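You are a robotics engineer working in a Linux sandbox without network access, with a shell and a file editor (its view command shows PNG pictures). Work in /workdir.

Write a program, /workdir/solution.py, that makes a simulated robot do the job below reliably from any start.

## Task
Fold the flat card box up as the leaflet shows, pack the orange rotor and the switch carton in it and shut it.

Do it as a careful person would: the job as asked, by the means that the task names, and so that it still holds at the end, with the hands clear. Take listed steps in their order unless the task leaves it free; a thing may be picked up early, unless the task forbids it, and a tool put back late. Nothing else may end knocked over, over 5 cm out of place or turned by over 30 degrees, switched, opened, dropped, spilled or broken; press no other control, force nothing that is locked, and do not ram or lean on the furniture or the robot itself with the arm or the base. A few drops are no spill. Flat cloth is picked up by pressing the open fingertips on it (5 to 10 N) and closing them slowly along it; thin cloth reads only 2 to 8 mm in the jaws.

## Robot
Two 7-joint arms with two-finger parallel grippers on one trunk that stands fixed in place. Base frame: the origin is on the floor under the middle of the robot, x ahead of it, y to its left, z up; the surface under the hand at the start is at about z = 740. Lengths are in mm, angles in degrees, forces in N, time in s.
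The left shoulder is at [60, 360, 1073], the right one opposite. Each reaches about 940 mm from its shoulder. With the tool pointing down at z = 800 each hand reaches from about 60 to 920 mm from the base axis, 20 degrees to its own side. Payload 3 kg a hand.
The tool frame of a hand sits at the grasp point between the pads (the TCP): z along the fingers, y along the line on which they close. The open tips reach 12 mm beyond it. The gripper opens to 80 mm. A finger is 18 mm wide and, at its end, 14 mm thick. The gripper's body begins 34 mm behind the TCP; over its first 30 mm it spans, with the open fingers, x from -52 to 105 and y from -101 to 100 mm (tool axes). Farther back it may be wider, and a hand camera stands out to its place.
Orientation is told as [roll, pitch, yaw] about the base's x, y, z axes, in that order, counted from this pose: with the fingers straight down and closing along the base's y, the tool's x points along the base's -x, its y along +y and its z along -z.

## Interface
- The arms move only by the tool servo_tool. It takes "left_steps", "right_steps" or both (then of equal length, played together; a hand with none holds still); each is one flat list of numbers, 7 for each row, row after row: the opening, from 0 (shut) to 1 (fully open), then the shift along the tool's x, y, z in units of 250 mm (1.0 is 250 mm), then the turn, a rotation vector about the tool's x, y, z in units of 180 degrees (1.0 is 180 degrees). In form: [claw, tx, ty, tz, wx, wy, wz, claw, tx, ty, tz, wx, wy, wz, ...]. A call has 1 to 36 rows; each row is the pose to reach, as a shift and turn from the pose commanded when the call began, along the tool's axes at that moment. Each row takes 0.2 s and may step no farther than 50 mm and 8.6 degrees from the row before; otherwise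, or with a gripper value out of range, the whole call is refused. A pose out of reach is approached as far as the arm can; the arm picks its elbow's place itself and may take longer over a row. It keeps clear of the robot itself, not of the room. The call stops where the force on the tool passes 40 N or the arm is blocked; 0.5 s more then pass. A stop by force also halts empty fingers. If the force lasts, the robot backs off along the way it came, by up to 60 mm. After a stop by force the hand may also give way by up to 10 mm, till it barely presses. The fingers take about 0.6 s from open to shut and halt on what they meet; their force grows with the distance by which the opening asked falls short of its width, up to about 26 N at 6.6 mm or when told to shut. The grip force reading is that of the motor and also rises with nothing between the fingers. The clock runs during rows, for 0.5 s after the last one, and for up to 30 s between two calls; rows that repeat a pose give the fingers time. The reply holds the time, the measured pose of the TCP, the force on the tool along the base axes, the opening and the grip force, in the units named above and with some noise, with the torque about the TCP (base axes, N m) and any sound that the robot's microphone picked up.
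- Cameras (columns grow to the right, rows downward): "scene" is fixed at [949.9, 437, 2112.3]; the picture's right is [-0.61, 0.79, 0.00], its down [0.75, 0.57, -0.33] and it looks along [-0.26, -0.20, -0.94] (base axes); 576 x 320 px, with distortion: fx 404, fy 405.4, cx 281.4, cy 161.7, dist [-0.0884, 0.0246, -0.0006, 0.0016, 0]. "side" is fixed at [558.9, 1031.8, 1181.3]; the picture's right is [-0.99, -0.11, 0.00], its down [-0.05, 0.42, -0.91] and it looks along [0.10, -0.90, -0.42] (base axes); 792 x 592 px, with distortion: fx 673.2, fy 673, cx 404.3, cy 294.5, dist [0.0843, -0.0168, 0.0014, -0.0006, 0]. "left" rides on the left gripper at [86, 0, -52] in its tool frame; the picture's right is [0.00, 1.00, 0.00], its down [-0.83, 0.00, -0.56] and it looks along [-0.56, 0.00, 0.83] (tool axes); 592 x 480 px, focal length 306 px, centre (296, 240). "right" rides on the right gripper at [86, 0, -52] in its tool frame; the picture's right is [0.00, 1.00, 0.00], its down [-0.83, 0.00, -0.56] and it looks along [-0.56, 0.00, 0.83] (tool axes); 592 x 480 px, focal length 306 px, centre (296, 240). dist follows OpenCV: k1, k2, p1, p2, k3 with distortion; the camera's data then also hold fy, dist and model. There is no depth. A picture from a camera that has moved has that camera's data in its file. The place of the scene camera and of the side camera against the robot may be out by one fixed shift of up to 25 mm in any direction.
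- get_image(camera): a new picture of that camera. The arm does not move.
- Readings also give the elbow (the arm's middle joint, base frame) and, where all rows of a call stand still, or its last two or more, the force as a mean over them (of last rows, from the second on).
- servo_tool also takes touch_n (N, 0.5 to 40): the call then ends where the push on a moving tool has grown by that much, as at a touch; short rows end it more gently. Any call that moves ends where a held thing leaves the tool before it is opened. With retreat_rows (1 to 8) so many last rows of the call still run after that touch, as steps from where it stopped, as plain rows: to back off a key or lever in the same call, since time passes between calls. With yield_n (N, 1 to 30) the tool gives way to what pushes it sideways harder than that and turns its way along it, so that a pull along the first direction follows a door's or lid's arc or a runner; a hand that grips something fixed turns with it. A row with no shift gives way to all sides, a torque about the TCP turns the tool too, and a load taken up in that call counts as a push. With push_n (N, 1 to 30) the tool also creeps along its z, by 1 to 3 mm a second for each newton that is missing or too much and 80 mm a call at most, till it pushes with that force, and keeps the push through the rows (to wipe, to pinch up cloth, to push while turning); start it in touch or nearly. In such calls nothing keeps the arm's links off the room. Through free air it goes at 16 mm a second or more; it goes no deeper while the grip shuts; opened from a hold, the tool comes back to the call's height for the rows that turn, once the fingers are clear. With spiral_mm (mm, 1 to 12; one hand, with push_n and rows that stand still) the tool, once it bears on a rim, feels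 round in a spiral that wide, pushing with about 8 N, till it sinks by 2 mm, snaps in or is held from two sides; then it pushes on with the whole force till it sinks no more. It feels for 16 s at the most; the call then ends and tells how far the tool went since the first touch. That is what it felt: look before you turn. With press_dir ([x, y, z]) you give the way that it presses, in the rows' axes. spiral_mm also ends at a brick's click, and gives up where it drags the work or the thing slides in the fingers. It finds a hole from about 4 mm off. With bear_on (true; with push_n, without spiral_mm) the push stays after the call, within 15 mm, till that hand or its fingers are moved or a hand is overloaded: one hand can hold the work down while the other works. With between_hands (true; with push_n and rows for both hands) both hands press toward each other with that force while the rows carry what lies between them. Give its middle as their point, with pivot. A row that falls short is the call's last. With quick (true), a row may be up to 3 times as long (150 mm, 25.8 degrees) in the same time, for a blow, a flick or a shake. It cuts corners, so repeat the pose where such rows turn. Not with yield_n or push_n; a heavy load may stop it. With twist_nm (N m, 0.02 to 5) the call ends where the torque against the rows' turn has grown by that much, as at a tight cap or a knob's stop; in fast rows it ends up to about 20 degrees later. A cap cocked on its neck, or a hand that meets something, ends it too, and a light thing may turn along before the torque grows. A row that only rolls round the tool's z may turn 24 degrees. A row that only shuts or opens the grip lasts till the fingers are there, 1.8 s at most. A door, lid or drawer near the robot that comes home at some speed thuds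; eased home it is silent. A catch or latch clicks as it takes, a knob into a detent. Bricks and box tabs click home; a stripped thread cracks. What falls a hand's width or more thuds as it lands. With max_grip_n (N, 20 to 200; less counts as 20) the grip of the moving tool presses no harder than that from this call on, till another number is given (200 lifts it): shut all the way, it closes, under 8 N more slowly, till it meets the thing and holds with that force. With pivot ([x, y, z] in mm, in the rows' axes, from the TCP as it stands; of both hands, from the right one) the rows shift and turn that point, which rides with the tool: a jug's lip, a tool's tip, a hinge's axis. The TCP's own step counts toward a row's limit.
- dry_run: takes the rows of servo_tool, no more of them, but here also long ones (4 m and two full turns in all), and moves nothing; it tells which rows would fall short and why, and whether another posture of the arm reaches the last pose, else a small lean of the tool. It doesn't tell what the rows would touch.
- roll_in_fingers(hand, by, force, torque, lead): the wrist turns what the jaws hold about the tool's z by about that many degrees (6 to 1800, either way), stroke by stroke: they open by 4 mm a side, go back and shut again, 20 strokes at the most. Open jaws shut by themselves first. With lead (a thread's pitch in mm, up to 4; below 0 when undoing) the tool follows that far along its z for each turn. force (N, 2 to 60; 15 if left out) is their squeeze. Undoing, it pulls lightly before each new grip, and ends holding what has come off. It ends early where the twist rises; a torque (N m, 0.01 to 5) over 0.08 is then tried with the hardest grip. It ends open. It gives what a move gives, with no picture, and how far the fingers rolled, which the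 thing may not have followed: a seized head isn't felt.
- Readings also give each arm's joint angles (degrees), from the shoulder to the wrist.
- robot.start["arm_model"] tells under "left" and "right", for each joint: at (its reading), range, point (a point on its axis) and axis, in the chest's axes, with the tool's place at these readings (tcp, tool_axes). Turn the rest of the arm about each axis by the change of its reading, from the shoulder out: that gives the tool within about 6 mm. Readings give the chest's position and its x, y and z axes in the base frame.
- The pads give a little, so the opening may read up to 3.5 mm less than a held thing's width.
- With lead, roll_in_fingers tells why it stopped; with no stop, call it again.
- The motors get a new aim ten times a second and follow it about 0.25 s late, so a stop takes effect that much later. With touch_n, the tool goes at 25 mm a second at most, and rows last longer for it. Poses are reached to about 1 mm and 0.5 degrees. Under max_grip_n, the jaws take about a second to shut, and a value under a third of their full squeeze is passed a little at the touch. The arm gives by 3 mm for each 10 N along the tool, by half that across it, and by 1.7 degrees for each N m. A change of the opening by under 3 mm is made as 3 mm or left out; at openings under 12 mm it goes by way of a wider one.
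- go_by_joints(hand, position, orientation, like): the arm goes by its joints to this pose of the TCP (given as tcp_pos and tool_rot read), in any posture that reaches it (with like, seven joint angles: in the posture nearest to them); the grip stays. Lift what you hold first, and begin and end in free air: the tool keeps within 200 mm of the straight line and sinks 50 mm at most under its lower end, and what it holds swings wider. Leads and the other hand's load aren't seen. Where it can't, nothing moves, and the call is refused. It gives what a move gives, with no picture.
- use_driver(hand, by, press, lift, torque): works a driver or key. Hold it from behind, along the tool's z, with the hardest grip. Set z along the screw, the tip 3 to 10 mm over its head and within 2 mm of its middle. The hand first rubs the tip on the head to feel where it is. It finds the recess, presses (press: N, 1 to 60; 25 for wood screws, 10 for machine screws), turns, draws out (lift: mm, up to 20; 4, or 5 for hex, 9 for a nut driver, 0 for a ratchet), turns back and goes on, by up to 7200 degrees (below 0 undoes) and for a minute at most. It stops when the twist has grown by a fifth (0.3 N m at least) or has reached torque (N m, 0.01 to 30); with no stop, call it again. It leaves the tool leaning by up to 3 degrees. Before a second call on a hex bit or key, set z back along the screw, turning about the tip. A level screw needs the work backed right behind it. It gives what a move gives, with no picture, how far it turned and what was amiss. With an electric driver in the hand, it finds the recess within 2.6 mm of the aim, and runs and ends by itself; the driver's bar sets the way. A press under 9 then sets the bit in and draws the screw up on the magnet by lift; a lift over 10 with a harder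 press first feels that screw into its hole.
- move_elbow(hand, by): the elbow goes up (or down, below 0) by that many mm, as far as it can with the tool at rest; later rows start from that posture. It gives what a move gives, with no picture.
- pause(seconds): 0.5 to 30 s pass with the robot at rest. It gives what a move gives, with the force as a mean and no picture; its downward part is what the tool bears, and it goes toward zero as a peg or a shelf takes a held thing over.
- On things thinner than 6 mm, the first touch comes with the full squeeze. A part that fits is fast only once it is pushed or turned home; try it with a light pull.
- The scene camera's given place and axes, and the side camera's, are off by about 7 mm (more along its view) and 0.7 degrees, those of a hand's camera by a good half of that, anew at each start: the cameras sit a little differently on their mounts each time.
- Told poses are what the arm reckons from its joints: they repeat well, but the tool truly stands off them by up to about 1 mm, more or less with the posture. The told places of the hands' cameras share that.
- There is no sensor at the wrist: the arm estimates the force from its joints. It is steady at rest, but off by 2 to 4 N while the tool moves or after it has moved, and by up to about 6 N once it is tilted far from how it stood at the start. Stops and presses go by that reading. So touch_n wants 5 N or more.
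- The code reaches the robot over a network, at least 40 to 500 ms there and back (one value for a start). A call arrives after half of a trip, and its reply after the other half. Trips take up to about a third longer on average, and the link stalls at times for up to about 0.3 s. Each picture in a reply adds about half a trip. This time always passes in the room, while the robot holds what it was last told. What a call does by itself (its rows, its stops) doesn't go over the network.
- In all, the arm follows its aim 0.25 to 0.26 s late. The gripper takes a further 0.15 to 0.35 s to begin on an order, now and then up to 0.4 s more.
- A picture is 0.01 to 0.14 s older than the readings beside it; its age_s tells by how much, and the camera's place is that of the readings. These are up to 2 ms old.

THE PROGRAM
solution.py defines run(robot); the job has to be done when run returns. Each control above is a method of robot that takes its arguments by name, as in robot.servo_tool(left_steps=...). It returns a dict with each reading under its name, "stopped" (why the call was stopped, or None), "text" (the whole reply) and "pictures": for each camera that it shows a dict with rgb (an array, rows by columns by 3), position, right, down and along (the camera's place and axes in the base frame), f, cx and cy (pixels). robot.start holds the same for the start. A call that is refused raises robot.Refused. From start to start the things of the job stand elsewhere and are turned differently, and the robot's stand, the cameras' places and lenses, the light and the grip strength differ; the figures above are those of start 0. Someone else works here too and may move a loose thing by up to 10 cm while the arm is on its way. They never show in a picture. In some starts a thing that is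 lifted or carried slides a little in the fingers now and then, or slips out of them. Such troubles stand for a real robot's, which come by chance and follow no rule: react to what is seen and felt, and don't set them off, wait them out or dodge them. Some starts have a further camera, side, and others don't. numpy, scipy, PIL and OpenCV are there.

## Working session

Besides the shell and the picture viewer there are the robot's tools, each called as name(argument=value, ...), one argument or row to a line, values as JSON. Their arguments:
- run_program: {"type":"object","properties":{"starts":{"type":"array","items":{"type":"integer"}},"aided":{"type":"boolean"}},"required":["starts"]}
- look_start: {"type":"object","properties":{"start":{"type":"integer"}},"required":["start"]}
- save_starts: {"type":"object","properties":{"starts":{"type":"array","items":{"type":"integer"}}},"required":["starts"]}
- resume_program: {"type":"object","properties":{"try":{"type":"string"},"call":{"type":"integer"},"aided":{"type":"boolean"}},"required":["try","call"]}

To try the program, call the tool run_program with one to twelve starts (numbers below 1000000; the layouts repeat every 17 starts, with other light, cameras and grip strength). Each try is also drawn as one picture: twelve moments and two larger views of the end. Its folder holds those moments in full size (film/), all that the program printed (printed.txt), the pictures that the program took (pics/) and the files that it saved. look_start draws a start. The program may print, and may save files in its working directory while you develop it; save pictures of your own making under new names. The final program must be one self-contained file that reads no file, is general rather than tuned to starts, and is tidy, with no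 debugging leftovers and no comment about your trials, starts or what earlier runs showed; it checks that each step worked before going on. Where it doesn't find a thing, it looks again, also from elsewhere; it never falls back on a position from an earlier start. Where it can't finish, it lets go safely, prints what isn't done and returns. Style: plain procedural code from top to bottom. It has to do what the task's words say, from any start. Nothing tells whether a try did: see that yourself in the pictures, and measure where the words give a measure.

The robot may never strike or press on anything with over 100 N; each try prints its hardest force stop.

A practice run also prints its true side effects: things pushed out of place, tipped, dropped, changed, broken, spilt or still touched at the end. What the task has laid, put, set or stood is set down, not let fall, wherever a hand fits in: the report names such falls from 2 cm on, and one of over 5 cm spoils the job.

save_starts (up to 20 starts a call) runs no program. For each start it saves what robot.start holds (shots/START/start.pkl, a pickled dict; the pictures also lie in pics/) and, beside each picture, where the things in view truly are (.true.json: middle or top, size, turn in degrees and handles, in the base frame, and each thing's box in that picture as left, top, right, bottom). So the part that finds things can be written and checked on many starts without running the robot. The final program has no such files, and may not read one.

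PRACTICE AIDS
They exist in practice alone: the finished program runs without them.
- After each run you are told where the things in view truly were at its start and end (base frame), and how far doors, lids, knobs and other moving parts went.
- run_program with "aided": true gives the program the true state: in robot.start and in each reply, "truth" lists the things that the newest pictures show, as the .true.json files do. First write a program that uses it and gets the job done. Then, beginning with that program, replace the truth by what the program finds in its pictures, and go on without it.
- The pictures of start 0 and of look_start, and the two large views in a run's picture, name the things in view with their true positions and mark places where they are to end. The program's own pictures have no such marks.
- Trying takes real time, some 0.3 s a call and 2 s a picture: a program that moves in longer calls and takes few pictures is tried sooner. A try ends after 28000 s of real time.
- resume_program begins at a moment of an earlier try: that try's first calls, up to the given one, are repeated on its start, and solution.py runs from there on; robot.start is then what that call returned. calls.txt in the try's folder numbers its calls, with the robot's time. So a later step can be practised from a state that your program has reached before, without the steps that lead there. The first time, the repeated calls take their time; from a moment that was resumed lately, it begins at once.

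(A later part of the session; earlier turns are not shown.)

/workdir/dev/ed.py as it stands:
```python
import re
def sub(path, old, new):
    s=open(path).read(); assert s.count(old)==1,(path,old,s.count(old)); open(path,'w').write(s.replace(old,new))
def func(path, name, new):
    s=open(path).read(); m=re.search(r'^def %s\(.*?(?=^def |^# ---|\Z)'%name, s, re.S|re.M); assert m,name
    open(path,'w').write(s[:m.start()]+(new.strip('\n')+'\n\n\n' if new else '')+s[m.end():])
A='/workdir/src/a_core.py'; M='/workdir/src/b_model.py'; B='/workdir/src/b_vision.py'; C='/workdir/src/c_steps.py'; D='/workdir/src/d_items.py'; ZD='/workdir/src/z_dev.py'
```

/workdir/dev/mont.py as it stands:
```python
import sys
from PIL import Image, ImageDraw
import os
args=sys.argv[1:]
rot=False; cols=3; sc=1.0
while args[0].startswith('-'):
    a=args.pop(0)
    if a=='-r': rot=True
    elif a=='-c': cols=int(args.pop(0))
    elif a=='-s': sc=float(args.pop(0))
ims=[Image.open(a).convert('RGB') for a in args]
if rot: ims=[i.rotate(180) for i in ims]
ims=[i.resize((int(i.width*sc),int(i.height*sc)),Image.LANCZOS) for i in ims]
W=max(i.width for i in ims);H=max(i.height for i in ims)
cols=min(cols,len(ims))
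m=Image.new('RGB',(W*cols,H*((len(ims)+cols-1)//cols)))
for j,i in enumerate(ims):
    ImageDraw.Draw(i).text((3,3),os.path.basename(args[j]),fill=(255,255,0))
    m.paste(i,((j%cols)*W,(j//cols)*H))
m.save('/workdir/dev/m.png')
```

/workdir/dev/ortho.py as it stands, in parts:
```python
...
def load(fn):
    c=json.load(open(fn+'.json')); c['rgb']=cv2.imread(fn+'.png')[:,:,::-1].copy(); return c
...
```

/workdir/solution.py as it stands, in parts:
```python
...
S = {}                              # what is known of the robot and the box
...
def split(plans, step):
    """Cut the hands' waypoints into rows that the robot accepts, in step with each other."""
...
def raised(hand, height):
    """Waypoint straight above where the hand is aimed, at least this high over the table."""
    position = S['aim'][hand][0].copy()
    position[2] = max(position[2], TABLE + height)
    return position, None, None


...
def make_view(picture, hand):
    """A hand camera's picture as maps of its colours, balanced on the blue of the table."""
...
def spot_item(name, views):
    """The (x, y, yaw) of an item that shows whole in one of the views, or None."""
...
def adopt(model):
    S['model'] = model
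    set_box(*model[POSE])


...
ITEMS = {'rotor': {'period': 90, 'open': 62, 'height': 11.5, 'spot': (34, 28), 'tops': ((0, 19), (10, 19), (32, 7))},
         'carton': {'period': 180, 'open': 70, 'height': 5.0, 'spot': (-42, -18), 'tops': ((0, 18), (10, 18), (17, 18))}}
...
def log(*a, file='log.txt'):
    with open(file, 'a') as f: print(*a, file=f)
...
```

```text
truly, at the end (base frame, mm): flat card box middle [489.0, 163.0, 741.0], turned 1.0 degrees; orange rotor middle [522.0, 193.0, 752.0], turned -134.0 degrees; flat card box inside top [489.0, 165.0, 743.0], turned 1.0 degrees; switch carton middle [448.0, 142.0, 752.0], turned 91.0 degrees; flat card box wall top middle [491.0, 80.0, 795.0], turned to 89.3 degrees (shut 90.0, open 0.0); flat card box lid flap middle [491.0, 88.0, 773.0], turned to 87.4 degrees (shut 90.0, open 0.0); flat card box front wall middle [491.0, 76.0, 768.0], turned to 89.5 degrees (shut 90.0, open 0.0); flat card box inner wall middle [491.0, 83.0, 768.0], turned to 89.9 degrees (shut 90.0, open 0.0); flat card box left front ear middle [428.0, 78.0, 768.0], turned to 89.6 degrees (shut 90.0, open 0.0); flat card box right front ear middle [553.0, 81.0, 768.0], turned to 89.6 degrees (shut 90.0, open 0.0); flat card box lid middle [488.0, 170.0, 795.0], turned to 92.3 degrees (shut 90.0, open 0.0); flat card box left lid wing middle [402.0, 165.0, 774.0], turned to 90.2 degrees (shut 90.0, open 0.0); flat card box right lid wing middle [575.0, 169.0, 774.0], turned to 91.3 degrees (shut 90.0, open 0.0); flat card box left side middle [397.0, 161.0, 768.0], turned to 89.3 degrees (shut 90.0, open 0.0); flat card box right side middle [580.0, 165.0, 768.0], turned to 89.3 degrees (shut 90.0, open 0.0); flat card box back wall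 middle [486.0, 251.0, 768.0], turned to 87.6 degrees (shut 90.0, open 0.0)
truly, parts that move: flat card box back wall turns from 90 (shut) to 0 (open) degrees: -0 at the start, -0.2 to 90.5 on the way, 87.6 at the end; flat card box right back ear turns from 90 (shut) to 0 (open) degrees: 0 at the start, 0 to 168.6 on the way, 89.4 at the end; flat card box lid turns from 90 (shut) to 0 (open) degrees: -0 at the start, -0.6 to 92.3 on the way, 92.3 at the end; flat card box right side turns from 90 (shut) to 0 (open) degrees: 0 at the start, 0 to 134.1 on the way, 89.3 at the end; flat card box right lid wing turns from 90 (shut) to 0 (open) degrees: 0 at the start, 0 to 172 on the way, 91.3 at the end; flat card box left front ear turns from 90 (shut) to 0 (open) degrees: -0 at the start, -1.8 to 161.2 on the way, 89.6 at the end; flat card box left back ear turns from 90 (shut) to 0 (open) degrees: 0 at the start, -1.8 to 168.9 on the way, 89.5 at the end; flat card box inner wall turns from 90 (shut) to 0 (open) degrees: -0 at the start, -0 to 108.1 on the way, 89.9 at the end
The box is folded, packed and shut.

start 50: the program ran to its end; ended at 731 s after 410 calls; force stops 0; side effects: none; picture: runs/072_start50/film.png
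truly, at the start (base frame, mm): flat card box middle [535.0, 155.0, 741.0], turned 7.0 degrees; orange rotor middle [711.0, -176.0, 749.0], turned 26.0 degrees; flat card box inside top [535.0, 156.0, 743.0], turned 7.0 degrees; switch carton middle [505.0, -109.0, 749.0], turned -24.0 degrees; flat card box back wall middle [521.0, 267.0, 741.0], turned to -0.0 degrees (shut 90.0, open 0.0); flat card box right back ear middle [638.0, 281.0, 741.0], turned to 0.0 degrees (shut 90.0, open 0.0); flat card box left back ear middle [404.0, 252.0, 741.0], turned to 0.0 degrees (shut 90.0, open 0.0); flat card box lid middle [508.0, 374.0, 741.0], turned to 0.0 degrees (shut 90.0, open 0.0); flat card box right side middle [652.0, 169.0, 741.0], turned to 0.0 degrees (shut 90.0, open 0.0); flat card box left side middle [418.0, 140.0, 741.0], turned to 0.0 degrees (shut 90.0, open 0.0); flat card box right lid wing middle [614.0, 391.0, 741.0], turned to 0.0 degrees (shut 90.0, open 0.0); flat card box left lid wing middle [400.0, 364.0, 741.0], turned to 0.0 degrees (shut 90.0, open 0.0); flat card box inner wall middle [557.0, -16.0, 741.0], turned to -0.0 degrees (shut 90.0, open 0.0); flat card box front wall middle [549.0, 42.0, 741.0], turned to -0.0 degrees (shut 90.0, open 0.0); flat card box wall top middle [553.0, 13.0, 741.0], turned to -0.0 degrees (shut 90.0, open 0.0); flat card box lid flap middle [495.0, 477.0, 741.0], turned to 0.0 degrees (shut 90.0, open 0.0)
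truly, at the end (base frame, mm): flat card box middle [492.0, 166.0, 741.0], turned 1.0 degrees; orange rotor middle [526.0, 200.0, 752.0], turned 131.0 degrees; flat card box inside top [492.0, 167.0, 743.0], turned 1.0 degrees; switch carton middle [451.0, 149.0, 752.0], turned 91.0 degrees; flat card box wall top middle [493.0, 82.0, 795.0], turned to 88.8 degrees (shut 90.0, open 0.0); flat card box lid flap middle [493.0, 90.0, 776.0], turned to 88.3 degrees (shut 90.0, open 0.0); flat card box front wall middle [493.0, 79.0, 768.0], turned to 89.5 degrees (shut 90.0, open 0.0); flat card box inner wall middle [493.0, 86.0, 769.0], turned to 90.4 degrees (shut 90.0, open 0.0); flat card box left front ear middle [430.0, 81.0, 768.0], turned to 89.6 degrees (shut 90.0, open 0.0); flat card box right front ear middle [555.0, 83.0, 768.0], turned to 89.6 degrees (shut 90.0, open 0.0); flat card box lid middle [491.0, 173.0, 796.0], turned to 91.3 degrees (shut 90.0, open 0.0); flat card box left lid wing middle [404.0, 168.0, 776.0], turned to 88.7 degrees (shut 90.0, open 0.0); flat card box right lid wing middle [579.0, 170.0, 776.0], turned to 88.8 degrees (shut 90.0, open 0.0); flat card box left side middle [400.0, 164.0, 768.0], turned to 89.2 degrees (shut 90.0, open 0.0); flat card box right side middle [583.0, 167.0, 768.0], turned to 89.2 degrees (shut 90.0, open 0.0); flat card box back wall middle [490.0, 253.0, 768.0], turned to 87.5 degrees (shut 90.0, open 0.0)
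truly, parts that move: flat card box back wall turns from 90 (shut) to 0 (open) degrees: -0 at the start, -0.2 to 90.5 on the way, 87.5 at the end; flat card box right back ear turns from 90 (shut) to 0 (open) degrees: 0 at the start, -0.1 to 168.6 on the way, 89.4 at the end; flat card box left back ear turns from 90 (shut) to 0 (open) degrees: 0 at the start, -1.5 to 172 on the way, 89.4 at the end; flat card box lid turns from 90 (shut) to 0 (open) degrees: 0 at the start, -0.8 to 91.3 on the way, 91.3 at the end; flat card box right side turns from 90 (shut) to 0 (open) degrees: 0 at the start, 0 to 134.3 on the way, 89.2 at the end; flat card box left side turns from 90 (shut) to 0 (open) degrees: 0 at the start, -0.5 to 135.5 on the way, 89.2 at the end; flat card box right lid wing turns from 90 (shut) to 0 (open) degrees: 0 at the start, 0 to 167.9 on the way, 88.8 at the end; flat card box left lid wing turns from 90 (shut) to 0 (open) degrees: 0 at the start, -0.8 to 167 on the way, 88.7 at the end
The box is folded, packed and shut.

start 59: the program ran to its end; ended at 736 s after 436 calls; force stops 2, the hardest at 45 N; side effects: none; picture: runs/072_start59/film.png
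truly, at the start (base frame, mm): flat card box middle [570.0, 187.0, 741.0], turned 2.0 degrees; orange rotor middle [781.0, -156.0, 749.0], turned -28.0 degrees; flat card box inside top [570.0, 188.0, 743.0], turned 2.0 degrees; switch carton middle [544.0, -175.0, 749.0], turned -119.0 degrees; flat card box back wall middle [566.0, 300.0, 741.0], turned to -0.0 degrees (shut 90.0, open 0.0); flat card box right back ear middle [684.0, 304.0, 741.0], turned to 0.0 degrees (shut 90.0, open 0.0); flat card box right side middle [688.0, 191.0, 741.0], turned to 0.0 degrees (shut 90.0, open 0.0); flat card box lid middle [562.0, 408.0, 741.0], turned to 0.0 degrees (shut 90.0, open 0.0); flat card box right lid wing middle [669.0, 415.0, 741.0], turned to 0.0 degrees (shut 90.0, open 0.0); flat card box left back ear middle [448.0, 295.0, 741.0], turned to 0.0 degrees (shut 90.0, open 0.0); flat card box left side middle [452.0, 182.0, 741.0], turned to 0.0 degrees (shut 90.0, open 0.0); flat card box left lid wing middle [454.0, 407.0, 741.0], turned to 0.0 degrees (shut 90.0, open 0.0); flat card box front wall middle [575.0, 74.0, 741.0], turned to -0.0 degrees (shut 90.0, open 0.0); flat card box right front ear middle [693.0, 79.0, 741.0], turned to -0.0 degrees (shut 90.0, open 0.0); leaflet middle [910.0, 194.0, 873.0], turned -90.0 degrees; flat card box lid flap middle [557.0, 511.0, 741.0], turned to 0.0 degrees (shut 90.0, open 0.0)
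truly, at the end (base frame, mm): flat card box middle [471.0, 44.0, 741.0], turned 2.0 degrees; orange rotor middle [500.0, 82.0, 752.0], turned 16.0 degrees; flat card box inside top [471.0, 46.0, 743.0], turned 2.0 degrees; switch carton middle [429.0, 48.0, 752.0], turned -89.0 degrees; flat card box wall top middle [473.0, -39.0, 794.0], turned to 91.6 degrees (shut 90.0, open 0.0); flat card box lid middle [468.0, 152.0, 863.0], turned to 47.7 degrees (shut 90.0, open 0.0); flat card box front wall middle [473.0, -43.0, 768.0], turned to 89.5 degrees (shut 90.0, open 0.0); flat card box inner wall middle [473.0, -36.0, 768.0], turned to 87.6 degrees (shut 90.0, open 0.0); flat card box lid flap middle [469.0, 118.0, 946.0], turned to 76.5 degrees (shut 90.0, open 0.0); flat card box left front ear middle [411.0, -41.0, 768.0], turned to 89.6 degrees (shut 90.0, open 0.0); flat card box right front ear middle [536.0, -37.0, 768.0], turned to 89.6 degrees (shut 90.0, open 0.0); flat card box right lid wing middle [557.0, 134.0, 864.0], turned to 85.3 degrees (shut 90.0, open 0.0); flat card box left lid wing middle [379.0, 128.0, 864.0], turned to 85.3 degrees (shut 90.0, open 0.0); flat card box left side middle [379.0, 41.0, 768.0], turned to 89.4 degrees (shut 90.0, open 0.0); flat card box right side middle [562.0, 47.0, 768.0], turned to 89.4 degrees (shut 90.0, open 0.0); flat card box back wall middle [468.0, 148.0, 762.0], turned to 50.9 degrees (shut 90.0, open 0.0)
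truly, parts that move: flat card box back wall turns from 90 (shut) to 0 (open) degrees: -0 at the start, -0.2 to 90.5 on the way, 50.9 at the end; flat card box right back ear turns from 90 (shut) to 0 (open) degrees: 0 at the start, -0.8 to 167.8 on the way, 88.9 at the end; flat card box right side turns from 90 (shut) to 0 (open) degrees: 0 at the start, 0 to 134.9 on the way, 89.4 at the end; flat card box lid turns from 90 (shut) to 0 (open) degrees: 0 at the start, -0.7 to 85 on the way, 47.7 at the end; flat card box right lid wing turns from 90 (shut) to 0 (open) degrees: 0 at the start, 0 to 168.4 on the way, 85.3 at the end; flat card box left back ear turns from 90 (shut) to 0 (open) degrees: 0 at the start, -1.5 to 168.6 on the way, 89.1 at the end; flat card box left side turns from 90 (shut) to 0 (open) degrees: 0 at the start, 0 to 135.6 on the way, 89.4 at the end; flat card box left lid wing turns from 90 (shut) to 0 (open) degrees: 0 at the start, 0 to 166.5 on the way, 85.3 at the end
shutting the lid: stopped in row 3 (left hand): the force on the tool passed its limit at 45 N
shutting the lid: stopped in row 3 (left hand): the force on the tool passed its limit at 44 N
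Not done: shutting the lid, and all that follows it.

start 44: the program ran to its end; ended at 644 s after 329 calls; force stops 2, the hardest at 45 N; side effects: none; picture: runs/072_start44/film.png
truly, at the start (base frame, mm): flat card box middle [644.0, 115.0, 741.0], turned 8.0 degrees; orange rotor middle [599.0, -127.0, 749.0], turned -50.0 degrees; flat card box inside top [644.0, 117.0, 743.0], turned 8.0 degrees; switch carton middle [620.0, -261.0, 749.0], turned -137.0 degrees; flat card box lid middle [615.0, 335.0, 741.0], turned to 0.0 degrees (shut 90.0, open 0.0); flat card box back wall middle [629.0, 228.0, 741.0], turned to -0.0 degrees (shut 90.0, open 0.0); flat card box left lid wing middle [508.0, 324.0, 741.0], turned to 0.0 degrees (shut 90.0, open 0.0); flat card box left back ear middle [512.0, 211.0, 741.0], turned to 0.0 degrees (shut 90.0, open 0.0); flat card box right lid wing middle [721.0, 352.0, 741.0], turned to 0.0 degrees (shut 90.0, open 0.0); flat card box right back ear middle [746.0, 243.0, 741.0], turned to 0.0 degrees (shut 90.0, open 0.0); flat card box lid flap middle [601.0, 437.0, 741.0], turned to 0.0 degrees (shut 90.0, open 0.0); flat card box left side middle [527.0, 100.0, 741.0], turned to 0.0 degrees (shut 90.0, open 0.0); flat card box inner wall middle [667.0, -56.0, 741.0], turned to -0.0 degrees (shut 90.0, open 0.0); flat card box right side middle [762.0, 131.0, 741.0], turned to 0.0 degrees (shut 90.0, open 0.0); flat card box left front ear middle [542.0, -12.0, 741.0], turned to -0.0 degrees (shut 90.0, open 0.0); flat card box wall top middle [663.0, -26.0, 741.0], turned to -0.0 degrees (shut 90.0, open 0.0)
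truly, at the end (base frame, mm): flat card box middle [466.0, 176.0, 742.0], turned -1.0 degrees; orange rotor middle [599.0, -127.0, 749.0], turned -50.0 degrees; flat card box inside top [466.0, 178.0, 743.0], turned -1.0 degrees; switch carton middle [620.0, -261.0, 749.0], turned -137.0 degrees; flat card box inner wall middle [465.0, 36.0, 790.0], turned to 48.2 degrees (shut 90.0, open 0.0); flat card box wall top middle [465.0, 37.0, 761.0], turned to 26.9 degrees (shut 90.0, open 0.0); flat card box left front ear middle [396.0, 91.0, 774.0], turned to 86.4 degrees (shut 90.0, open 0.0); flat card box right front ear middle [536.0, 91.0, 775.0], turned to 88.7 degrees (shut 90.0, open 0.0); flat card box front wall middle [465.0, 64.0, 750.0], turned to 18.9 degrees (shut 90.0, open 0.0); flat card box lid middle [469.0, 397.0, 741.0], turned to -0.0 degrees (shut 90.0, open 0.0); flat card box lid flap middle [470.0, 500.0, 742.0], turned to 0.1 degrees (shut 90.0, open 0.0); flat card box left lid wing middle [361.0, 402.0, 742.0], turned to 0.1 degrees (shut 90.0, open 0.0); flat card box right lid wing middle [576.0, 399.0, 742.0], turned to 0.1 degrees (shut 90.0, open 0.0); flat card box left side middle [369.0, 177.0, 767.0], turned to 76.2 degrees (shut 90.0, open 0.0); flat card box right side middle [565.0, 175.0, 767.0], turned to 75.0 degrees (shut 90.0, open 0.0); flat card box back wall middle [468.0, 289.0, 741.0], turned to -0.0 degrees (shut 90.0, open 0.0)
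truly, parts that move: flat card box lid turns from 90 (shut) to 0 (open) degrees: 0 at the start, 0 to 0.3 on the way, -0 at the end; flat card box back wall turns from 90 (shut) to 0 (open) degrees: -0 at the start, -0.6 to 2.1 on the way, -0 at the end; flat card box left lid wing turns from 90 (shut) to 0 (open) degrees: 0 at the start, 0 to 0.1 on the way, 0.1 at the end; flat card box left back ear turns from 90 (shut) to 0 (open) degrees: 0 at the start, -1.7 to 168.9 on the way, 88.9 at the end; flat card box right lid wing turns from 90 (shut) to 0 (open) degrees: 0 at the start, 0 to 0.1 on the way, 0.1 at the end; flat card box right back ear turns from 90 (shut) to 0 (open) degrees: 0 at the start, 0 to 169.5 on the way, 89.6 at the end; flat card box lid flap turns from 90 (shut) to 0 (open) degrees: 0 at the start, 0 to 0.1 on the way, 0.1 at the end; flat card box left side turns from 90 (shut) to 0 (open) degrees: 0 at the start, 0 to 135.8 on the way, 76.2 at the end
folding and locking the front wall: stopped in row 4 (right hand): the force on the tool passed its limit at 43 N
folding and locking the front wall: stopped in row 5 (right hand): the force on the tool passed its limit at 45 N
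Not done: folding and locking the front wall, and all that follows it.

start 37: the program crashed; ended at 850 s after 432 calls; force stops 0; side effects: none; picture: runs/072_start37/film.png
truly, at the start (base frame, mm): flat card box middle [665.0, 265.0, 741.0], turned -4.0 degrees; orange rotor middle [864.0, -49.0, 749.0], turned -44.0 degrees; flat card box inside top [665.0, 267.0, 743.0], turned -4.0 degrees; switch carton middle [631.0, -104.0, 749.0], turned 140.0 degrees; flat card box left side middle [547.0, 274.0, 741.0], turned to 0.0 degrees (shut 90.0, open 0.0); flat card box left back ear middle [556.0, 387.0, 741.0], turned to 0.0 degrees (shut 90.0, open 0.0); flat card box left front ear middle [538.0, 162.0, 741.0], turned to -0.0 degrees (shut 90.0, open 0.0); flat card box back wall middle [673.0, 378.0, 741.0], turned to -0.0 degrees (shut 90.0, open 0.0); flat card box front wall middle [656.0, 152.0, 741.0], turned to -0.0 degrees (shut 90.0, open 0.0); flat card box wall top middle [654.0, 123.0, 741.0], turned to -0.0 degrees (shut 90.0, open 0.0); flat card box inner wall middle [651.0, 93.0, 741.0], turned to -0.0 degrees (shut 90.0, open 0.0); flat card box right side middle [782.0, 256.0, 741.0], turned to 0.0 degrees (shut 90.0, open 0.0); flat card box left lid wing middle [574.0, 498.0, 741.0], turned to 0.0 degrees (shut 90.0, open 0.0); flat card box right back ear middle [791.0, 369.0, 741.0], turned to 0.0 degrees (shut 90.0, open 0.0); flat card box right front ear middle [774.0, 144.0, 741.0], turned to -0.0 degrees (shut 90.0, open 0.0); flat card box lid middle [682.0, 486.0, 741.0], turned to 0.0 degrees (shut 90.0, open 0.0)
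truly, at the end (base frame, mm): flat card box middle [596.0, 91.0, 741.0], turned -1.0 degrees; orange rotor middle [631.0, 118.0, 752.0], turned 44.0 degrees; flat card box inside top [596.0, 93.0, 743.0], turned -1.0 degrees; switch carton middle [555.0, 74.0, 752.0], turned -91.0 degrees; flat card box lid flap middle [600.0, 381.0, 851.0], turned to 49.9 degrees (shut 90.0, open 0.0); flat card box wall top middle [594.0, 8.0, 795.0], turned to 80.5 degrees (shut 90.0, open 0.0); flat card box lid middle [599.0, 301.0, 797.0], turned to -0.7 degrees (shut 90.0, open 0.0); flat card box inner wall middle [594.0, 11.0, 770.0], turned to 98.6 degrees (shut 90.0, open 0.0); flat card box front wall middle [594.0, 4.0, 768.0], turned to 89.5 degrees (shut 90.0, open 0.0); flat card box right lid wing middle [686.0, 294.0, 817.0], turned to 89.5 degrees (shut 90.0, open 0.0); flat card box left lid wing middle [512.0, 297.0, 817.0], turned to 89.1 degrees (shut 90.0, open 0.0); flat card box right side middle [688.0, 90.0, 768.0], turned to 88.8 degrees (shut 90.0, open 0.0); flat card box left side middle [504.0, 93.0, 768.0], turned to 88.7 degrees (shut 90.0, open 0.0); flat card box left back ear middle [534.0, 174.0, 769.0], turned to 92.8 degrees (shut 90.0, open 0.0); flat card box right front ear middle [657.0, 7.0, 769.0], turned to 89.6 degrees (shut 90.0, open 0.0); flat card box left front ear middle [531.0, 9.0, 769.0], turned to 89.6 degrees (shut 90.0, open 0.0)
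truly, parts that move: flat card box left side turns from 90 (shut) to 0 (open) degrees: 0 at the start, -0.8 to 137 on the way, 88.7 at the end; flat card box left back ear turns from 90 (shut) to 0 (open) degrees: 0 at the start, -3.4 to 168.8 on the way, 92.8 at the end; flat card box left front ear turns from 90 (shut) to 0 (open) degrees: -0 at the start, -3.3 to 163.8 on the way, 89.6 at the end; flat card box back wall turns from 90 (shut) to 0 (open) degrees: -0 at the start, -0.5 to 24.9 on the way, 24.6 at the end; flat card box front wall turns from 90 (shut) to 0 (open) degrees: -0 at the start, -0 to 90.5 on the way, 89.5 at the end; flat card box wall top turns from 90 (shut) to 0 (open) degrees: -0 at the start, -0.2 to 81.7 on the way, 80.5 at the end; flat card box inner wall turns from 90 (shut) to 0 (open) degrees: -0 at the start, -0 to 109 on the way, 98.6 at the end; flat card box right side turns from 90 (shut) to 0 (open) degrees: 0 at the start, 0 to 134.4 on the way, 88.8 at the end
Traceback (most recent call last):
  File "solution.py", line 1443, in run
    pack(name)
    ~~~~^^^^^^
  File "solution.py", line 1378, in pack
    attempt('packing the ' + name, lambda: is_packed(name), lambda: (nudge if is_in_box(name) else carry_in)(name), tries=5)
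    ~~~~~~~^^^^^^^^^^^^^^^^^^^^^^^^^^^^^^^^^^^^^^^^^^^^^^^^^^^^^^^^^^^^^^^^^^^^^^^^^^^^^^^^^^^^^^^^^^^^^^^^^^^^^^^^^^^^^^^^^
  File "solution.py", line 718, in attempt
    if done():
       ~~~~^^
  File "solution.py", line 1378, in <lambda>
    attempt('packing the ' + name, lambda: is_packed(name), lambda: (nudge if is_in_box(name) else carry_in)(name), tries=5)
                                           ~~~~~~~~~^^^^^^
  File "solution.py", line 1356, in is_packed
    find_item(name)
    ~~~~~~~~~^^^^^^
  File "solution.py", line 652, in find_item
    move('right', within_reach(raised('right', 230)), hold=1)
                  ~~~~~~~~~~~~^^^^^^^^^^^^^^^^^^^^^^
  File "solution.py", line 221, in within_reach
    while stretch((position, rot)) > 690:
          ~~~~~~~^^^^^^^^^^^^^^^^^
  File "solution.py", line 87, in stretch
    fingers = waypoint[1][:, 2]
              ~~~~~~~~~~~^^^^^^
TypeError: 'NoneType' object is not subscriptable
```

```bash
cd /workdir; for s in 43 44 59 37; do echo "# $s"; sed 's/  */ /g; s/-0\.0/0/g' runs/072_start$s/log.txt | tail -9 | cut -c1-130; done; grep -c . runs/072*/log.txt; grep -h -E "inside|TOUCH" runs/072*/log.txt | cut -c1-60
```

```text
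# 43
foldinearbackear #166 t=305 box 597 145 1.2 NB=93 
turniupfrontstrip #186 t=344 box 597 147 1.2 wt=18 
foldiandlockifrontwall #234 t=445 box 598 149 1.2 Ns=88 Fs=89 fw=89 wt=75 iw=113 
sliditraywithireach #243 t=465 box 595 91 0.0 NF=90 wt=90 iw=90 
foldifarwing #270 t=520 box 596 92 0.7 Fw=88 
foldinearwing #298 t=575 box 597 93 0.3 
foldinearwing #325 t=628 box 598 93 0.2 
foldinearwing #353 t=682 box 598 93 -0.4 Nw=4 
GIVEUP folding the near wing
# 44
bringblankback #254 t=504 box 466 164 0.2 
TROUBLE folding and locking the front wall stopped in row 4 (right hand): the force on the tool passed its limit at 43 N
offaim right [-0.7 1.7 -2.6]
foldiandlockifrontwall #293 t=579 box 467 208 0.2 fw=36 iw=54 
bringblankback #307 t=603 box 465 176 -0.5 
TROUBLE folding and locking the front wall stopped in row 5 (right hand): the force on the tool passed its limit at 45 N
offaim left [ 0.1 -0.4 -2.8]
foldiandlockifrontwall #327 t=639 box 466 176 -0.5 fw=18 wt=24 
GIVEUP folding and locking the front wall
# 59
packirotor #354 t=584 box 468 173 1.9 
inside rotor 33 30 90 [0. 0.]
shuttlid #391 t=651 box 467 134 1.5 bw=49 lid=47 flap=0 
TROUBLE shutting the lid stopped in row 3 (left hand): the force on the tool passed its limit at 45 N
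offaim left [-0.4 -2.5 1. ]
shuttlid #419 t=703 box 471 49 1.4 
TROUBLE shutting the lid stopped in row 3 (left hand): the force on the tool passed its limit at 44 N
shuttlid #434 t=732 box 471 43 1.8 
GIVEUP shutting the lid
# 37
foldifarwing #290 t=566 box 597 91 0.3 Fw=89 
foldinearwing #318 t=624 box 596 91 -0.8 Nw=88 
foldiflap #353 t=696 box 597 91 -0.7 flap=55 
raisibackwall #370 t=732 box 597 91 -0.8 bw=25 flap=48 
packicarto #387 t=768 box 594 91 -1.3 
inside carton -42 -15 89 [0. 0.]
drawirotorneare #401 t=792 box 594 90 -1.3 rotor 818 -64 92 carton 553 89 90
drawirotorneare #413 t=812 box 594 90 -1.3 rotor 778 -80 92 carton 554 92 88
packirotor #430 t=846 box 595 91 -1.3 
runs/072_start34/log.txt:24
runs/072_start35/log.txt:22
runs/072_start37/log.txt:24
runs/072_start39/log.txt:28
runs/072_start43/log.txt:19
runs/072_start44/log.txt:21
runs/072_start46/log.txt:28
runs/072_start49/log.txt:23
runs/072_start50/log.txt:22
runs/072_start59/log.txt:27
inside carton -41 -17 89 [0. 0.]
inside rotor 34 28 90 [0. 0.]
inside carton -42 -18 89 [0. 0.]
inside rotor 34 29 -2 [0. 0.]
inside carton -42 -15 89 [0. 0.]
TOUCH stopped in row 3 (right hand): the force on the tool c
inside carton -40 -19 90 [0. 0.]
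inside rotor 35 30 -2 [0. 0.]
TOUCH stopped in row 3 (right hand): the force on the tool c
inside carton -43 -15 88 [0. 0.]
inside rotor 34 31 86 [0. 0.]
inside carton -42 -18 90 [0. 0.]
inside rotor 35 30 0 [0. 0.]
inside carton -41 -13 90 [0. 0.]
inside rotor 33 35 85 [0. 0.]
inside carton -43 -18 91 [0. 0.]
inside rotor 33 30 90 [0. 0.]
```

```bash
cd /workdir; echo 43; dev/D 072_start43 244 353 120 | sed -E 's/sw[-0-9\/]+//' | grep -v "^home"; echo 44; sed 's/  */ /g; s/-0\.0/0/g' runs/072_start44/log.txt | sed -n 9,13p | cut -c1-130;  dev/D 072_start44 170 250 130 | sed -E 's/sw[-0-9\/]+//' | grep -v "^home" | head -50
```

```text
43
hold #251 L 0 338 131.2 F 0 -3 -3 R 0 172 5.6 F -2 -7 21 w50  
 table -0.1 sag -0.7 #256 L 149 262 2.7 F -1 1 -1 R 0 172 5.6 F -1 -6 20 w50  
 creep d-1 z-1.6 #257 L 145 264 3.3 F 10 0 -4 R -1 173 5.6 F -2 -5 21 w50  
 creep d-4 z-1.6 #258 L 144 265 3.9 F 13 4 0 R -1 173 5.5 F -4 -5 21 w50  
a30 #259 L 137 265 25.4 F 9 2 -4 R -1 173 5.5 F -4 -5 21 w50  
top #263 L 63 261 13.1 F -2 -2 2 R -1 173 5.5 F -3 -4 20 w50  
== foldifarwing #270 box 596 92 0.7 Fw=88 
hold #278 L -1 339 131.2 F 1 -2 -1 R 0 172 5.6 F -4 -5 20 w50  
 table -1.4 sag -1.0 #283 L -150 261 1.9 F 1 -1 -3 R 0 172 5.6 F -4 -4 19 w50  
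 creep d-1 z-1.9 #284 L -144 261 2.5 F 0 -2 -3 R 0 172 5.6 F -4 -4 20 w50  
 creep d-4 z-1.9 #285 L -142 261 1.9 F -3 1 -4 R 0 172 5.6 F -4 -4 19 w50  
 creep d-7 z-1.9 #286 L -140 262 1.8 F -8 2 -3 R 1 172 5.5 F 0 -2 18 w50  
a30 #287 L -132 262 24.7 F 1 -2 -3 R 2 172 5.6 F 2 -3 18 w50  
top #291 L -64 261 11.9 F 2 -2 -1 R 2 172 5.6 F 2 -2 18 w50  
== foldinearwing #298 box 597 93 0.3 
hold #306 L -1 340 130.7 F 1 0 -1 R -1 172 5.8 F -5 -6 18 w50  
 table -2.0 sag -1.1 #311 L -150 261 1.7 F 1 -1 -2 R 0 172 5.8 F -3 -4 17 w50  
 creep d-1 z-2.0 #312 L -143 261 2.2 F 0 0 -1 R 0 172 5.8 F -3 -4 17 w50  
 creep d-4 z-2.0 #313 L -142 261 2.6 F -6 0 1 R 0 172 5.8 F -3 -4 17 w50  
a30 #314 L -135 261 24.8 F 1 -2 -2 R 0 172 5.8 F -2 -3 17 w50  
top #318 L -64 261 11.7 F 0 -2 -4 R 1 172 5.8 F 0 -2 17 w50  
== foldinearwing #325 box 598 93 0.2 
hold #333 L -1 339 130.9 F 1 -2 0 R -1 172 5.7 F -6 -6 19 w50  
 table -2.2 sag -1.3 #338 L -150 260 1.7 F 0 -2 -3 R 0 172 5.9 F -4 -5 19 w50  
 creep d-1 z-2.2 #339 L -144 261 1.8 F 0 -1 -1 R 0 172 5.9 F -4 -4 18 w50  
 creep d-4 z-2.2 #340 L -142 261 2.1 F -4 0 -2 R 0 172 6.1 F -2 -4 19 w50  
 creep d-7 z-2.2 #341 L -140 261 2.0 F -8 3 -2 R 1 172 6.0 F 0 -2 18 w50  
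a30 #342 L -132 261 24.1 F 1 1 -2 R 2 172 5.7 F 3 -2 17 w50  
top #346 L -64 260 11.7 F -1 -1 -2 R 2 172 5.7 F 3 -1 17 w50  
== foldinearwing #353 box 598 93 -0.4 Nw=4 
44
foldifarbackear #131 t=253 box 469 174 1.2 FB=90 
foldinearbackear #151 t=292 box 469 175 1.1 NB=89 
turniupfrontstrip #171 t=330 box 470 177 1.1 wt=17 
foldiandlockifrontwall #241 t=479 box 467 271 0.7 fw=6 iw=-5 
bringblankback #254 t=504 box 466 164 0.2 
== turniupfrontstrip #171 box 470 177 1.1 wt=17 
ears held #183 L 0 85 45.3 F -4 2 21 w49 R 0 -213 130.2 F -2 -1 1  
l0 #187 L 1 85 47.3 F 2 1 10 w51 R 0 -201 5.9 F -2 -3 2  
l46 #188 L -1 86 43.9 F 1 3 4 w52 R 0 -130 84.3 F -1 -2 0  
psi25 #196 L -1 85 28.5 F 1 1 0 w52 R -1 -75 59.8 F -1 2 0 w42  
B z30 w38 #203 L -1 85 12.8 F 0 1 1 w52 R 0 -67 30.6 F -2 0 1 w37  
B z24 w30 #204 L -1 85 12.9 F 0 1 1 w52 R 0 -71 23.9 F 0 1 0 w30  gap20 block-body 
B z15 w27 #205 L -1 85 12.9 F 0 1 1 w52 R -1 -72 15.0 F 1 1 2 w27  gap20 block-body 
B z14 w22 #208 L -1 145 72.9 F -1 2 1 w52 R 0 -75 14.1 F 0 1 1 w23  
B z14 w17 #209 L -1 145 72.9 F -1 2 1 w52 R 0 -77 13.5 F -1 1 1 w16  
B z13 w13 #210 L -1 145 72.9 F -1 2 1 w52 R 0 -80 12.7 F -2 1 1 w14  
B z8 w13 #211 L -1 145 72.9 F -1 2 1 w52 R 0 -80 8.2 F -2 0 1 w14  
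z15 w13.0 #212 L -1 145 72.9 F -1 2 1 w52 R 0 -80 14.8 F -2 0 1 w13  
z15 w7.5 #213 L -1 145 72.9 F -1 2 1 w52 R 0 -80 14.9 F -2 0 0 w7  
z0 w7.5 #214 L -1 145 73.0 F -1 2 1 w52 R 0 -80 3.2 F -2 -1 9 w7  
z1 w13.0 #215 L -1 145 72.9 F -1 2 1 w52 R 0 -80 3.3 F -1 1 8 w13  
z-1 w13.0 #216 L -1 145 73.0 F -1 2 1 w52 R 0 -80 3.2 F -4 -1 11 w13  
z15 w13.0 #217 L -1 145 72.9 F -1 2 1 w52 R 0 -80 14.8 F -1 1 1 w13  
z15 w6.0 #218 L -1 145 72.9 F -1 2 1 w52 R 0 -80 14.9 F -2 1 0 w6  
z0 w6.0 #219 L -1 145 73.0 F -1 2 1 w52 R 0 -80 3.4 F -3 -1 9 w6  
z1 w13.0 #220 L -1 145 73.0 F -1 2 1 w52 R 0 -80 3.4 F -3 0 8 w12  
z-1 w13.0 #221 L -1 145 73.0 F -1 2 1 w52 R 0 -80 3.4 F -2 -1 10 w12  
z15 w13.0 #222 L -1 145 72.9 F -1 2 1 w52 R 0 -80 15.2 F -1 0 1 w12  
z15 w8.5 #223 L -1 145 72.9 F -1 2 1 w52 R 0 -80 15.2 F -1 -1 0 w9  
z0 w8.5 #224 L -1 145 73.0 F -1 2 1 w52 R 0 -80 3.1 F -3 -2 7 w9  
z1 w13.0 #225 L -1 145 73.0 F -1 2 1 w52 R 0 -79 3.2 F -1 -1 8 w13  
z-1 w13.0 #226 L -1 145 73.0 F -1 2 1 w52 R 0 -79 3.2 F 0 0 9 w13  
z15 w13.0 #227 L -1 145 72.9 F -1 2 1 w52 R 0 -80 14.6 F -1 1 0 w13  
z15 w5.0 #228 L -1 145 72.9 F -1 2 1 w52 R 0 -80 14.7 F -1 1 0 w5  
z0 w5.0 #229 L -1 145 72.9 F -1 2 1 w52 R 0 -79 3.5 F -2 0 8 w5  
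z1 w13.0 #230 L -1 145 72.9 F -1 2 1 w52 R 0 -79 3.5 F -1 2 7 w14  
z-1 w13.0 #231 L -1 145 73.0 F -1 2 1 w52 R 0 -79 3.5 F -4 0 10 w14  
== foldiandlockifrontwall #241 box 467 271 0.7 fw=6 iw=-5 
drag0 #248 L -1 231 4.7 F 1 1 11 w40 R -46 -161 4.8 F -3 -1 9 w24  
drag1 #249 L 0 220 4.7 F 0 9 9 w40 R -45 -171 4.8 F -1 4 9 w24  
```

```bash
cd /workdir; for d in runs/072*; do echo $(basename $d) $(grep -E "^(ears held|l0|l46|psi25)" $d/detail.txt | head -4 | sed -E 's/.* L [-0-9]+ ([-0-9]+) ([-0-9.]+) F ([-0-9]+) ([-0-9]+) ([-0-9]+).* R .* F ([-0-9]+) ([-0-9]+) ([-0-9]+).*/z\2 F\4,\5 R\7,\8 |/') $(grep -E "^creas" $d/log.txt | grep -oE "[NF]s=[0-9]+") $(grep -E "^foldiand" $d/log.txt | head -1| cut -d' ' -f4-7); done; ls runs/072_start44/pics | grep -E "1[678][0-9]_.*png"; ls runs/072_start44/film
```

```text
072_start34 z41.3 F0,21 R0,1 | z43.1 F1,13 R-8,2 | z43.3 F1,13 R-3,4 | z41.2 F1,21 R-1,4 | Ns=74 Fs=74 box 600 150 3.0
072_start35 z42.2 F0,19 R1,-2 | z45.6 F0,11 R-6,-1 | z45.6 F-1,11 R-2,1 | z42.2 F-1,19 R-1,3 | Ns=75 Fs=74 box 462 176 0.4
072_start37 z42.2 F-2,24 R0,-2 | z43.4 F-1,14 R-5,-1 | z43.4 F-1,14 R-4,0 | z42.3 F-1,23 R-2,4 | Ns=75 Fs=74 box 602 151 2.4
072_start39 z46.0 F0,18 R0,-1 | z48.0 F-1,10 R-5,0 | z47.8 F-1,10 R-5,0 | z45.3 F0,18 R-2,3 | Ns=75 Fs=74 box 601 150 2.0
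072_start43 z42.8 F0,18 R0,3 | z45.3 F-2,10 R-6,2 | z45.1 F-3,8 R-3,3 | z41.2 F-4,17 R-1,6 | Ns=75 Fs=74 box 598 149 1.2
072_start44 z45.3 F2,21 R-1,1 | z47.3 F1,10 R-3,2 | z43.9 F3,4 R-2,0 | z28.5 F1,0 R2,0 | Ns=75 Fs=74 box 467 271 0.7
072_start46 z42.9 F0,23 R2,-1 | z45.9 F0,14 R-5,0 | z45.9 F0,13 R-3,2 | z42.5 F1,23 R1,6 | Ns=74 Fs=73 box 550 152 1.7
072_start49 z45.7 F1,20 R1,0 | z47.8 F1,11 R-2,2 | z47.8 F0,11 R-2,3 | z44.7 F0,20 R-1,5 | Ns=74 Fs=74 box 488 163 1.7
072_start50 z43.0 F1,21 R0,-2 | z45.1 F0,12 R-2,1 | z45.0 F0,11 R-2,2 | z41.8 F-2,21 R2,5 | Ns=74 Fs=74 box 493 167 1.4
072_start59 z44.9 F0,19 R0,1 | z47.1 F0,12 R-4,1 | z46.9 F-1,11 R-3,2 | z44.1 F-1,19 R-2,7 | Ns=74 Fs=74 box 472 171 2.9
160_left.png
161_right.png
183_left.png
184_right.png
00_0s.png
01_31s.png
02_57s.png
03_95s.png
04_120s.png
05_152s.png
06_194s.png
07_241s.png
08_303s.png
09_420s.png
10_526s.png
11_644s.png
```

```bash
cd /workdir; dev/D 072_start44 254 330 130 | sed -E 's/sw[-0-9\/]+//' | grep -v -E "^(home|drag)" | head -24; echo 59; dev/D 072_start59 356 392 140 | sed -E 's/sw[-0-9\/]+//'; echo 49;  grep -A14 "^anchor" runs/072_start49/detail.txt | tail -15 | sed -E 's/ t=[0-9]+//; s/sw[-0-9\/]+//' | head -13
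```

```text
== bringblankback #254 box 466 164 0.2 
ears held #268 L 0 85 43.8 F -3 2 22 w49 R 0 -214 130.5 F 0 1 2  
l0 #273 L 0 85 46.5 F 0 3 11 w50 R 1 -201 10.8 F -2 -2 2  
l46 #274 L -1 85 43.7 F 0 3 4 w52 R 0 -132 84.2 F -2 0 0  
psi25 #281 L 0 85 40.8 F -1 1 22 w51 R 0 -77 61.2 F -2 1 3 w42  
 >> stopped in row 4 (right hand): the force on the tool passed its limit at 43 N 
trouble #284 L 1 85 41.8 F 1 1 7 w51 R 1 -65 53.3 F -1 -3 5 w37  
== foldiandlockifrontwall #293 box 467 208 0.2 fw=36 iw=54 
== bringblankback #307 box 465 176 -0.5 
ears held #320 L 1 85 43.0 F -3 2 22 w50 R 0 -214 130.5 F -2 0 1  
 >> stopped in row 5 (right hand): the force on the tool passed its limit at 45 N 
trouble #322 L 2 86 45.5 F -3 2 12 w51 R 1 -105 74.2 F -2 2 0 w80  
== foldiandlockifrontwall #327 box 466 176 -0.5 fw=18 wt=24 
59
anchor #362 R 0 -77 62.8 F 0 1 23  
under #364 L 0 288 66.1 F 1 0 0 R 0 -77 62.7 F 1 1 23  
up #366 L 0 53 127.0 F 3 1 1 R 0 -77 62.7 F 1 1 23  
clamp #371 L 1 55 65.6 F 2 0 4 w80 R -1 -147 82.8 F -2 3 3  
f105 #373 L 0 56 65.6 F -1 1 4 w80 R 0 -70 90.4 F 0 0 1  
g159 #374 L 0 54 64.8 F 1 3 6 w80 R 0 -72 79.3 F 1 -4 1  
g163 #375 L 1 53 64.1 F 1 7 10 w79 R 1 -76 70.0 F -1 -6 1  
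g166 #376 L 1 51 63.1 F 1 3 9 w80 R 0 -76 67.0 F -1 0 0  
g168 #377 L 1 50 61.6 F 0 2 7 w80 R 0 -79 66.6 F 1 0 1  
g172 #380 L 1 49 56.2 F 1 -1 3 w80 R 0 -174 91.1 F 0 2 2  
g176 #381 L 0 48 54.6 F 0 0 4 w80 R 0 -174 91.1 F 0 2 2  
g180 #382 L 1 48 53.9 F -1 0 9 w80 R 0 -174 91.2 F 0 2 2  
home out 49 #385  
home out 45 #389  
== shuttlid #391 box 467 134 1.5 bw=49 lid=47 flap=0 
49
--
anchor #381 R 0 -77 61.9 F -1 0 18  
under #383 L -1 289 65.6 F -1 0 -1 R 0 -77 61.9 F -1 2 18  
up #385 L 1 54 125.7 F -1 1 0 R 0 -77 61.9 F -1 1 18  
clamp #390 L 2 57 64.1 F 0 0 1 w80 R -1 -147 83.7 F 1 2 1  
f105 #392 L 1 58 64.2 F -1 3 0 w80 R 1 -70 90.1 F 1 -3 1  
g159 #393 L 1 55 63.3 F -2 4 0 w80 R 0 -72 78.7 F 1 -3 1  
g163 #394 L 1 53 61.2 F -2 3 3 w80 R 1 -75 70.3 F 0 -3 0  
g166 #395 L 1 52 59.5 F -2 2 2 w80 R 1 -78 67.3 F 1 -2 1  
g168 #396 L 1 52 58.7 F -1 3 2 w80 R 1 -80 66.6 F 0 -2 1  
g172 #399 L 1 50 56.2 F 0 1 1 w80 R 0 -174 91.4 F -1 1 2  
g176 #400 L 1 49 53.2 F -1 1 0 w80 R 0 -174 91.4 F -1 1 2  
g180 #401 L 1 48 51.0 F -2 1 1 w80 R 0 -174 91.4 F -1 1 2  
```

```bash
cd /workdir; ls runs/072_start59/pics | grep png | tail -12 | tr '\n' ' '; ls runs/072_start59/film | tr '\n' ' '; grep -E "wing|flap|raisi" runs/072_start59/log.txt; grep -E "^(clamp|g163|g168|g180)" runs/072_start{34,35,39,46,50}/detail.txt | sed -E 's/runs.072_start//; s/.detail.txt//; s/#[0-9]+ t=[0-9]+//; s/sw.*//' | cut -c1-80; grep -h -E "Nw=|Fw=" runs/072_start{34,35,39,46,49,50}/log.txt | grep -oE "[NF]w=[0-9]+" | tr '\n' ' '
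```

```text
401_right.png 403_right.png 435_left.png 436_right.png 439_left.png 440_right.png 464_left.png 465_right.png 469_left.png 470_right.png 484_left.png 485_right.png 00_0s.png 01_41s.png 02_65s.png 03_97s.png 04_125s.png 05_177s.png 06_224s.png 07_314s.png 08_388s.png 09_535s.png 10_630s.png 11_736s.png foldifarwing #239 t=390 box 473 172 3.6 wt=90 Fw=88 
foldinearwing #266 t=436 box 472 172 2.7 Nw=87 
foldiflap #301 t=494 box 473 171 2.6 flap=54 
raisibackwall #318 t=524 box 472 172 2.5 bw=25 
shuttlid #391 t=651 box 467 134 1.5 bw=49 lid=47 flap=0 
34:clamp  L 0 56 64.6 F 2 1 2 w80 R -2 -147 82.9 F -3 -1 0 
34:g163  L 0 52 61.9 F 1 3 3 w80 R -1 -74 70.4 F -2 -5 -1 
34:g168  L 0 51 58.6 F 1 3 3 w80 R 0 -80 68.1 F -2 -5 -2 
34:g180  L 0 48 51.4 F 1 2 2 w80 R 0 -174 92.1 F -2 -1 2 
35:clamp  L 1 57 64.8 F -1 0 2 w80 R -1 -147 83.1 F 1 3 -2 
35:g163  L 1 52 61.5 F -1 4 0 w80 R 0 -75 69.9 F -1 0 0 
35:g168  L 1 51 58.6 F -1 2 2 w80 R 0 -80 67.0 F -1 0 0 
35:g180  L 0 48 50.6 F 0 1 0 w80 R 0 -175 91.3 F 0 3 0 
39:clamp  L 0 55 64.6 F 2 1 -1 w80 R 0 -147 83.1 F 1 1 -3 
39:g163  L 1 51 61.3 F 0 2 2 w80 R 0 -75 69.5 F 3 -3 -1 
39:g168  L 1 51 58.3 F 0 3 2 w80 R 1 -80 67.2 F 2 -3 -1 
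39:g180  L 1 48 50.8 F -2 0 2 w80 R 1 -174 91.5 F 2 0 -3 
46:clamp  L 0 56 64.9 F -1 -1 3 w80 R -1 -148 82.9 F -1 3 -1 
46:g163  L 0 52 61.8 F 1 2 4 w80 R 0 -75 70.1 F -2 -1 3 
46:g168  L 0 51 59.1 F -1 2 3 w80 R 0 -81 67.2 F 1 1 -2 
46:g180  L 0 48 51.8 F -1 0 4 w79 R 0 -175 91.3 F -2 1 1 
50:clamp  L 0 56 64.8 F -1 2 2 w80 R -2 -147 83.1 F 2 1 0 
50:g163  L 0 52 62.2 F -2 4 4 w80 R 0 -74 69.4 F 3 -2 -1 
50:g168  L 0 51 59.2 F -2 4 4 w80 R 0 -80 67.2 F 2 -2 -1 
50:g180  L 0 48 51.8 F 0 0 3 w80 R 1 -174 91.7 F 3 1 0 
Fw=88 Nw=86 Fw=88 Nw=87 Fw=88 Nw=86 Fw=87 Nw=6 Nw=86 Fw=90 Nw=89 Fw=87 Nw=88 
```

```bash
cd /workdir; python3 - <<'E'
from PIL import Image
a=Image.open('runs/072_start59/film/10_630s.png'); print(a.size)
E
python3 dev/mont.py -c 3 -s 0.8 runs/072_start59/film/10_630s.png runs/072_start59/pics/403_right.png runs/072_start59/pics/436_right.png; sed -n 360,383p runs/072_start59/calls.txt | cut -c1-16 | tr '\n' ';'
```

```text
(640, 400)
360 592.8 s serv;361 593.9 s serv;362 594.9 s serv;363 597.8 s serv;364 601.0 s serv;365 608.8 s serv;366 610.3 s serv;367 612.7 s serv;368 614.0 s serv;369 616.3 s serv;370 617.8 s serv;371 619.8 s serv;372 621.8 s serv;373 626.3 s serv;374 628.3 s serv;375 630.0 s serv;376 631.2 s serv;377 632.4 s serv;378 634.1 s serv;379 635.5 s serv;380 636.6 s serv;381 637.8 s serv;382 639.0 s serv;383 642.5 s serv;
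```

View /workdir/dev/m.png

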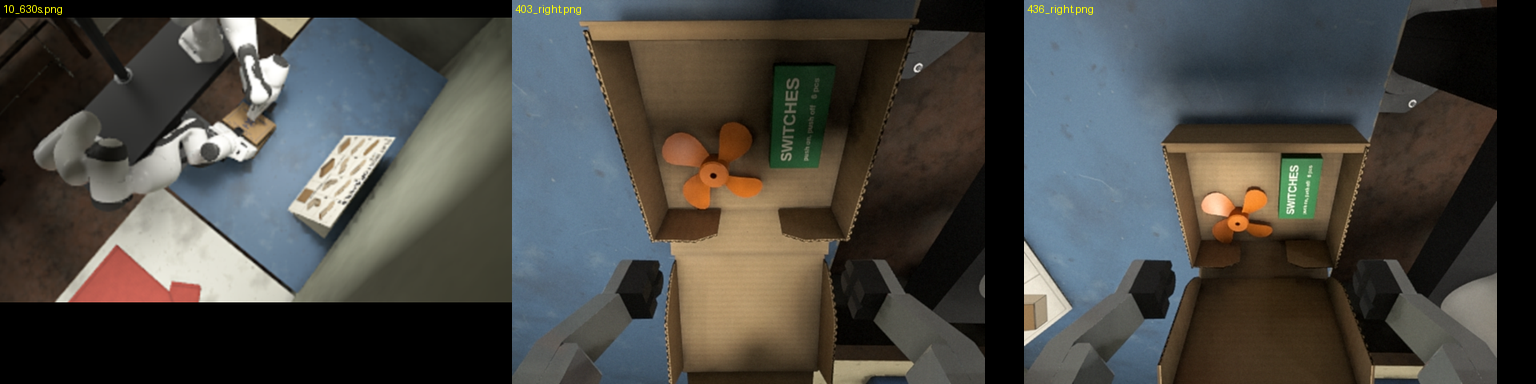

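```bash
cd /workdir; python3 - <<'E'
exec(open('/workdir/dev/ed.py').read())
sub(A,"    return position, None, None\n","    return position, S['aim'][hand][1], None\n")
E
f=$(ls runs/072_start37/pics/*_right.png | tail -1); echo $f; cat > /tmp/t8.py <<'E'
import glob,json,sys
from PIL import Image
exec(open('/workdir/solution.py').read())
def pic(f):
    d=json.load(open(f+'.json')); d['rgb']=np.array(Image.open(f+'.png').convert('RGB')); return d
f=sys.argv[1][:-4]; run=f.split('/pics')[0]
from numpy import array
S.update(eval(open(run+'/states.txt').readlines()[-1].split(' ',1)[1])); adopt(S['model'])
p=pic(f); v=make_view(p,f.split('_')[-1]); print([spot_item(n,[v]) for n in ITEMS])
im=np.hstack([p['rgb'][...,::-1],np.uint8(np.dstack([v['card'],v['carton'],v['rotor']])*127+128)]); cv2.imwrite('/workdir/dev/m.png',cv2.resize(im,None,fx=.8,fy=.8))
rgb=cv2.GaussianBlur(p['rgb'].astype(np.float32),(0,0),1.4); r,g,b=cv2.split(np.log(rgb+6)); print('raw warm pct',np.percentile(r-b,[5,25,50,75,95,99]), 'bluish',((r-b<-0.03)&(g>3.5)).mean())
E
./mk vision 072_start59:354; python3 /tmp/t8.py $f
```

```text
runs/072_start37/pics/486_right.png
[None, array([551.8,  76.3,  88. ])]
raw warm pct [-0.2  0.1  0.6  0.7  0.9  1.5] bluish 0.2197388795045045
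```

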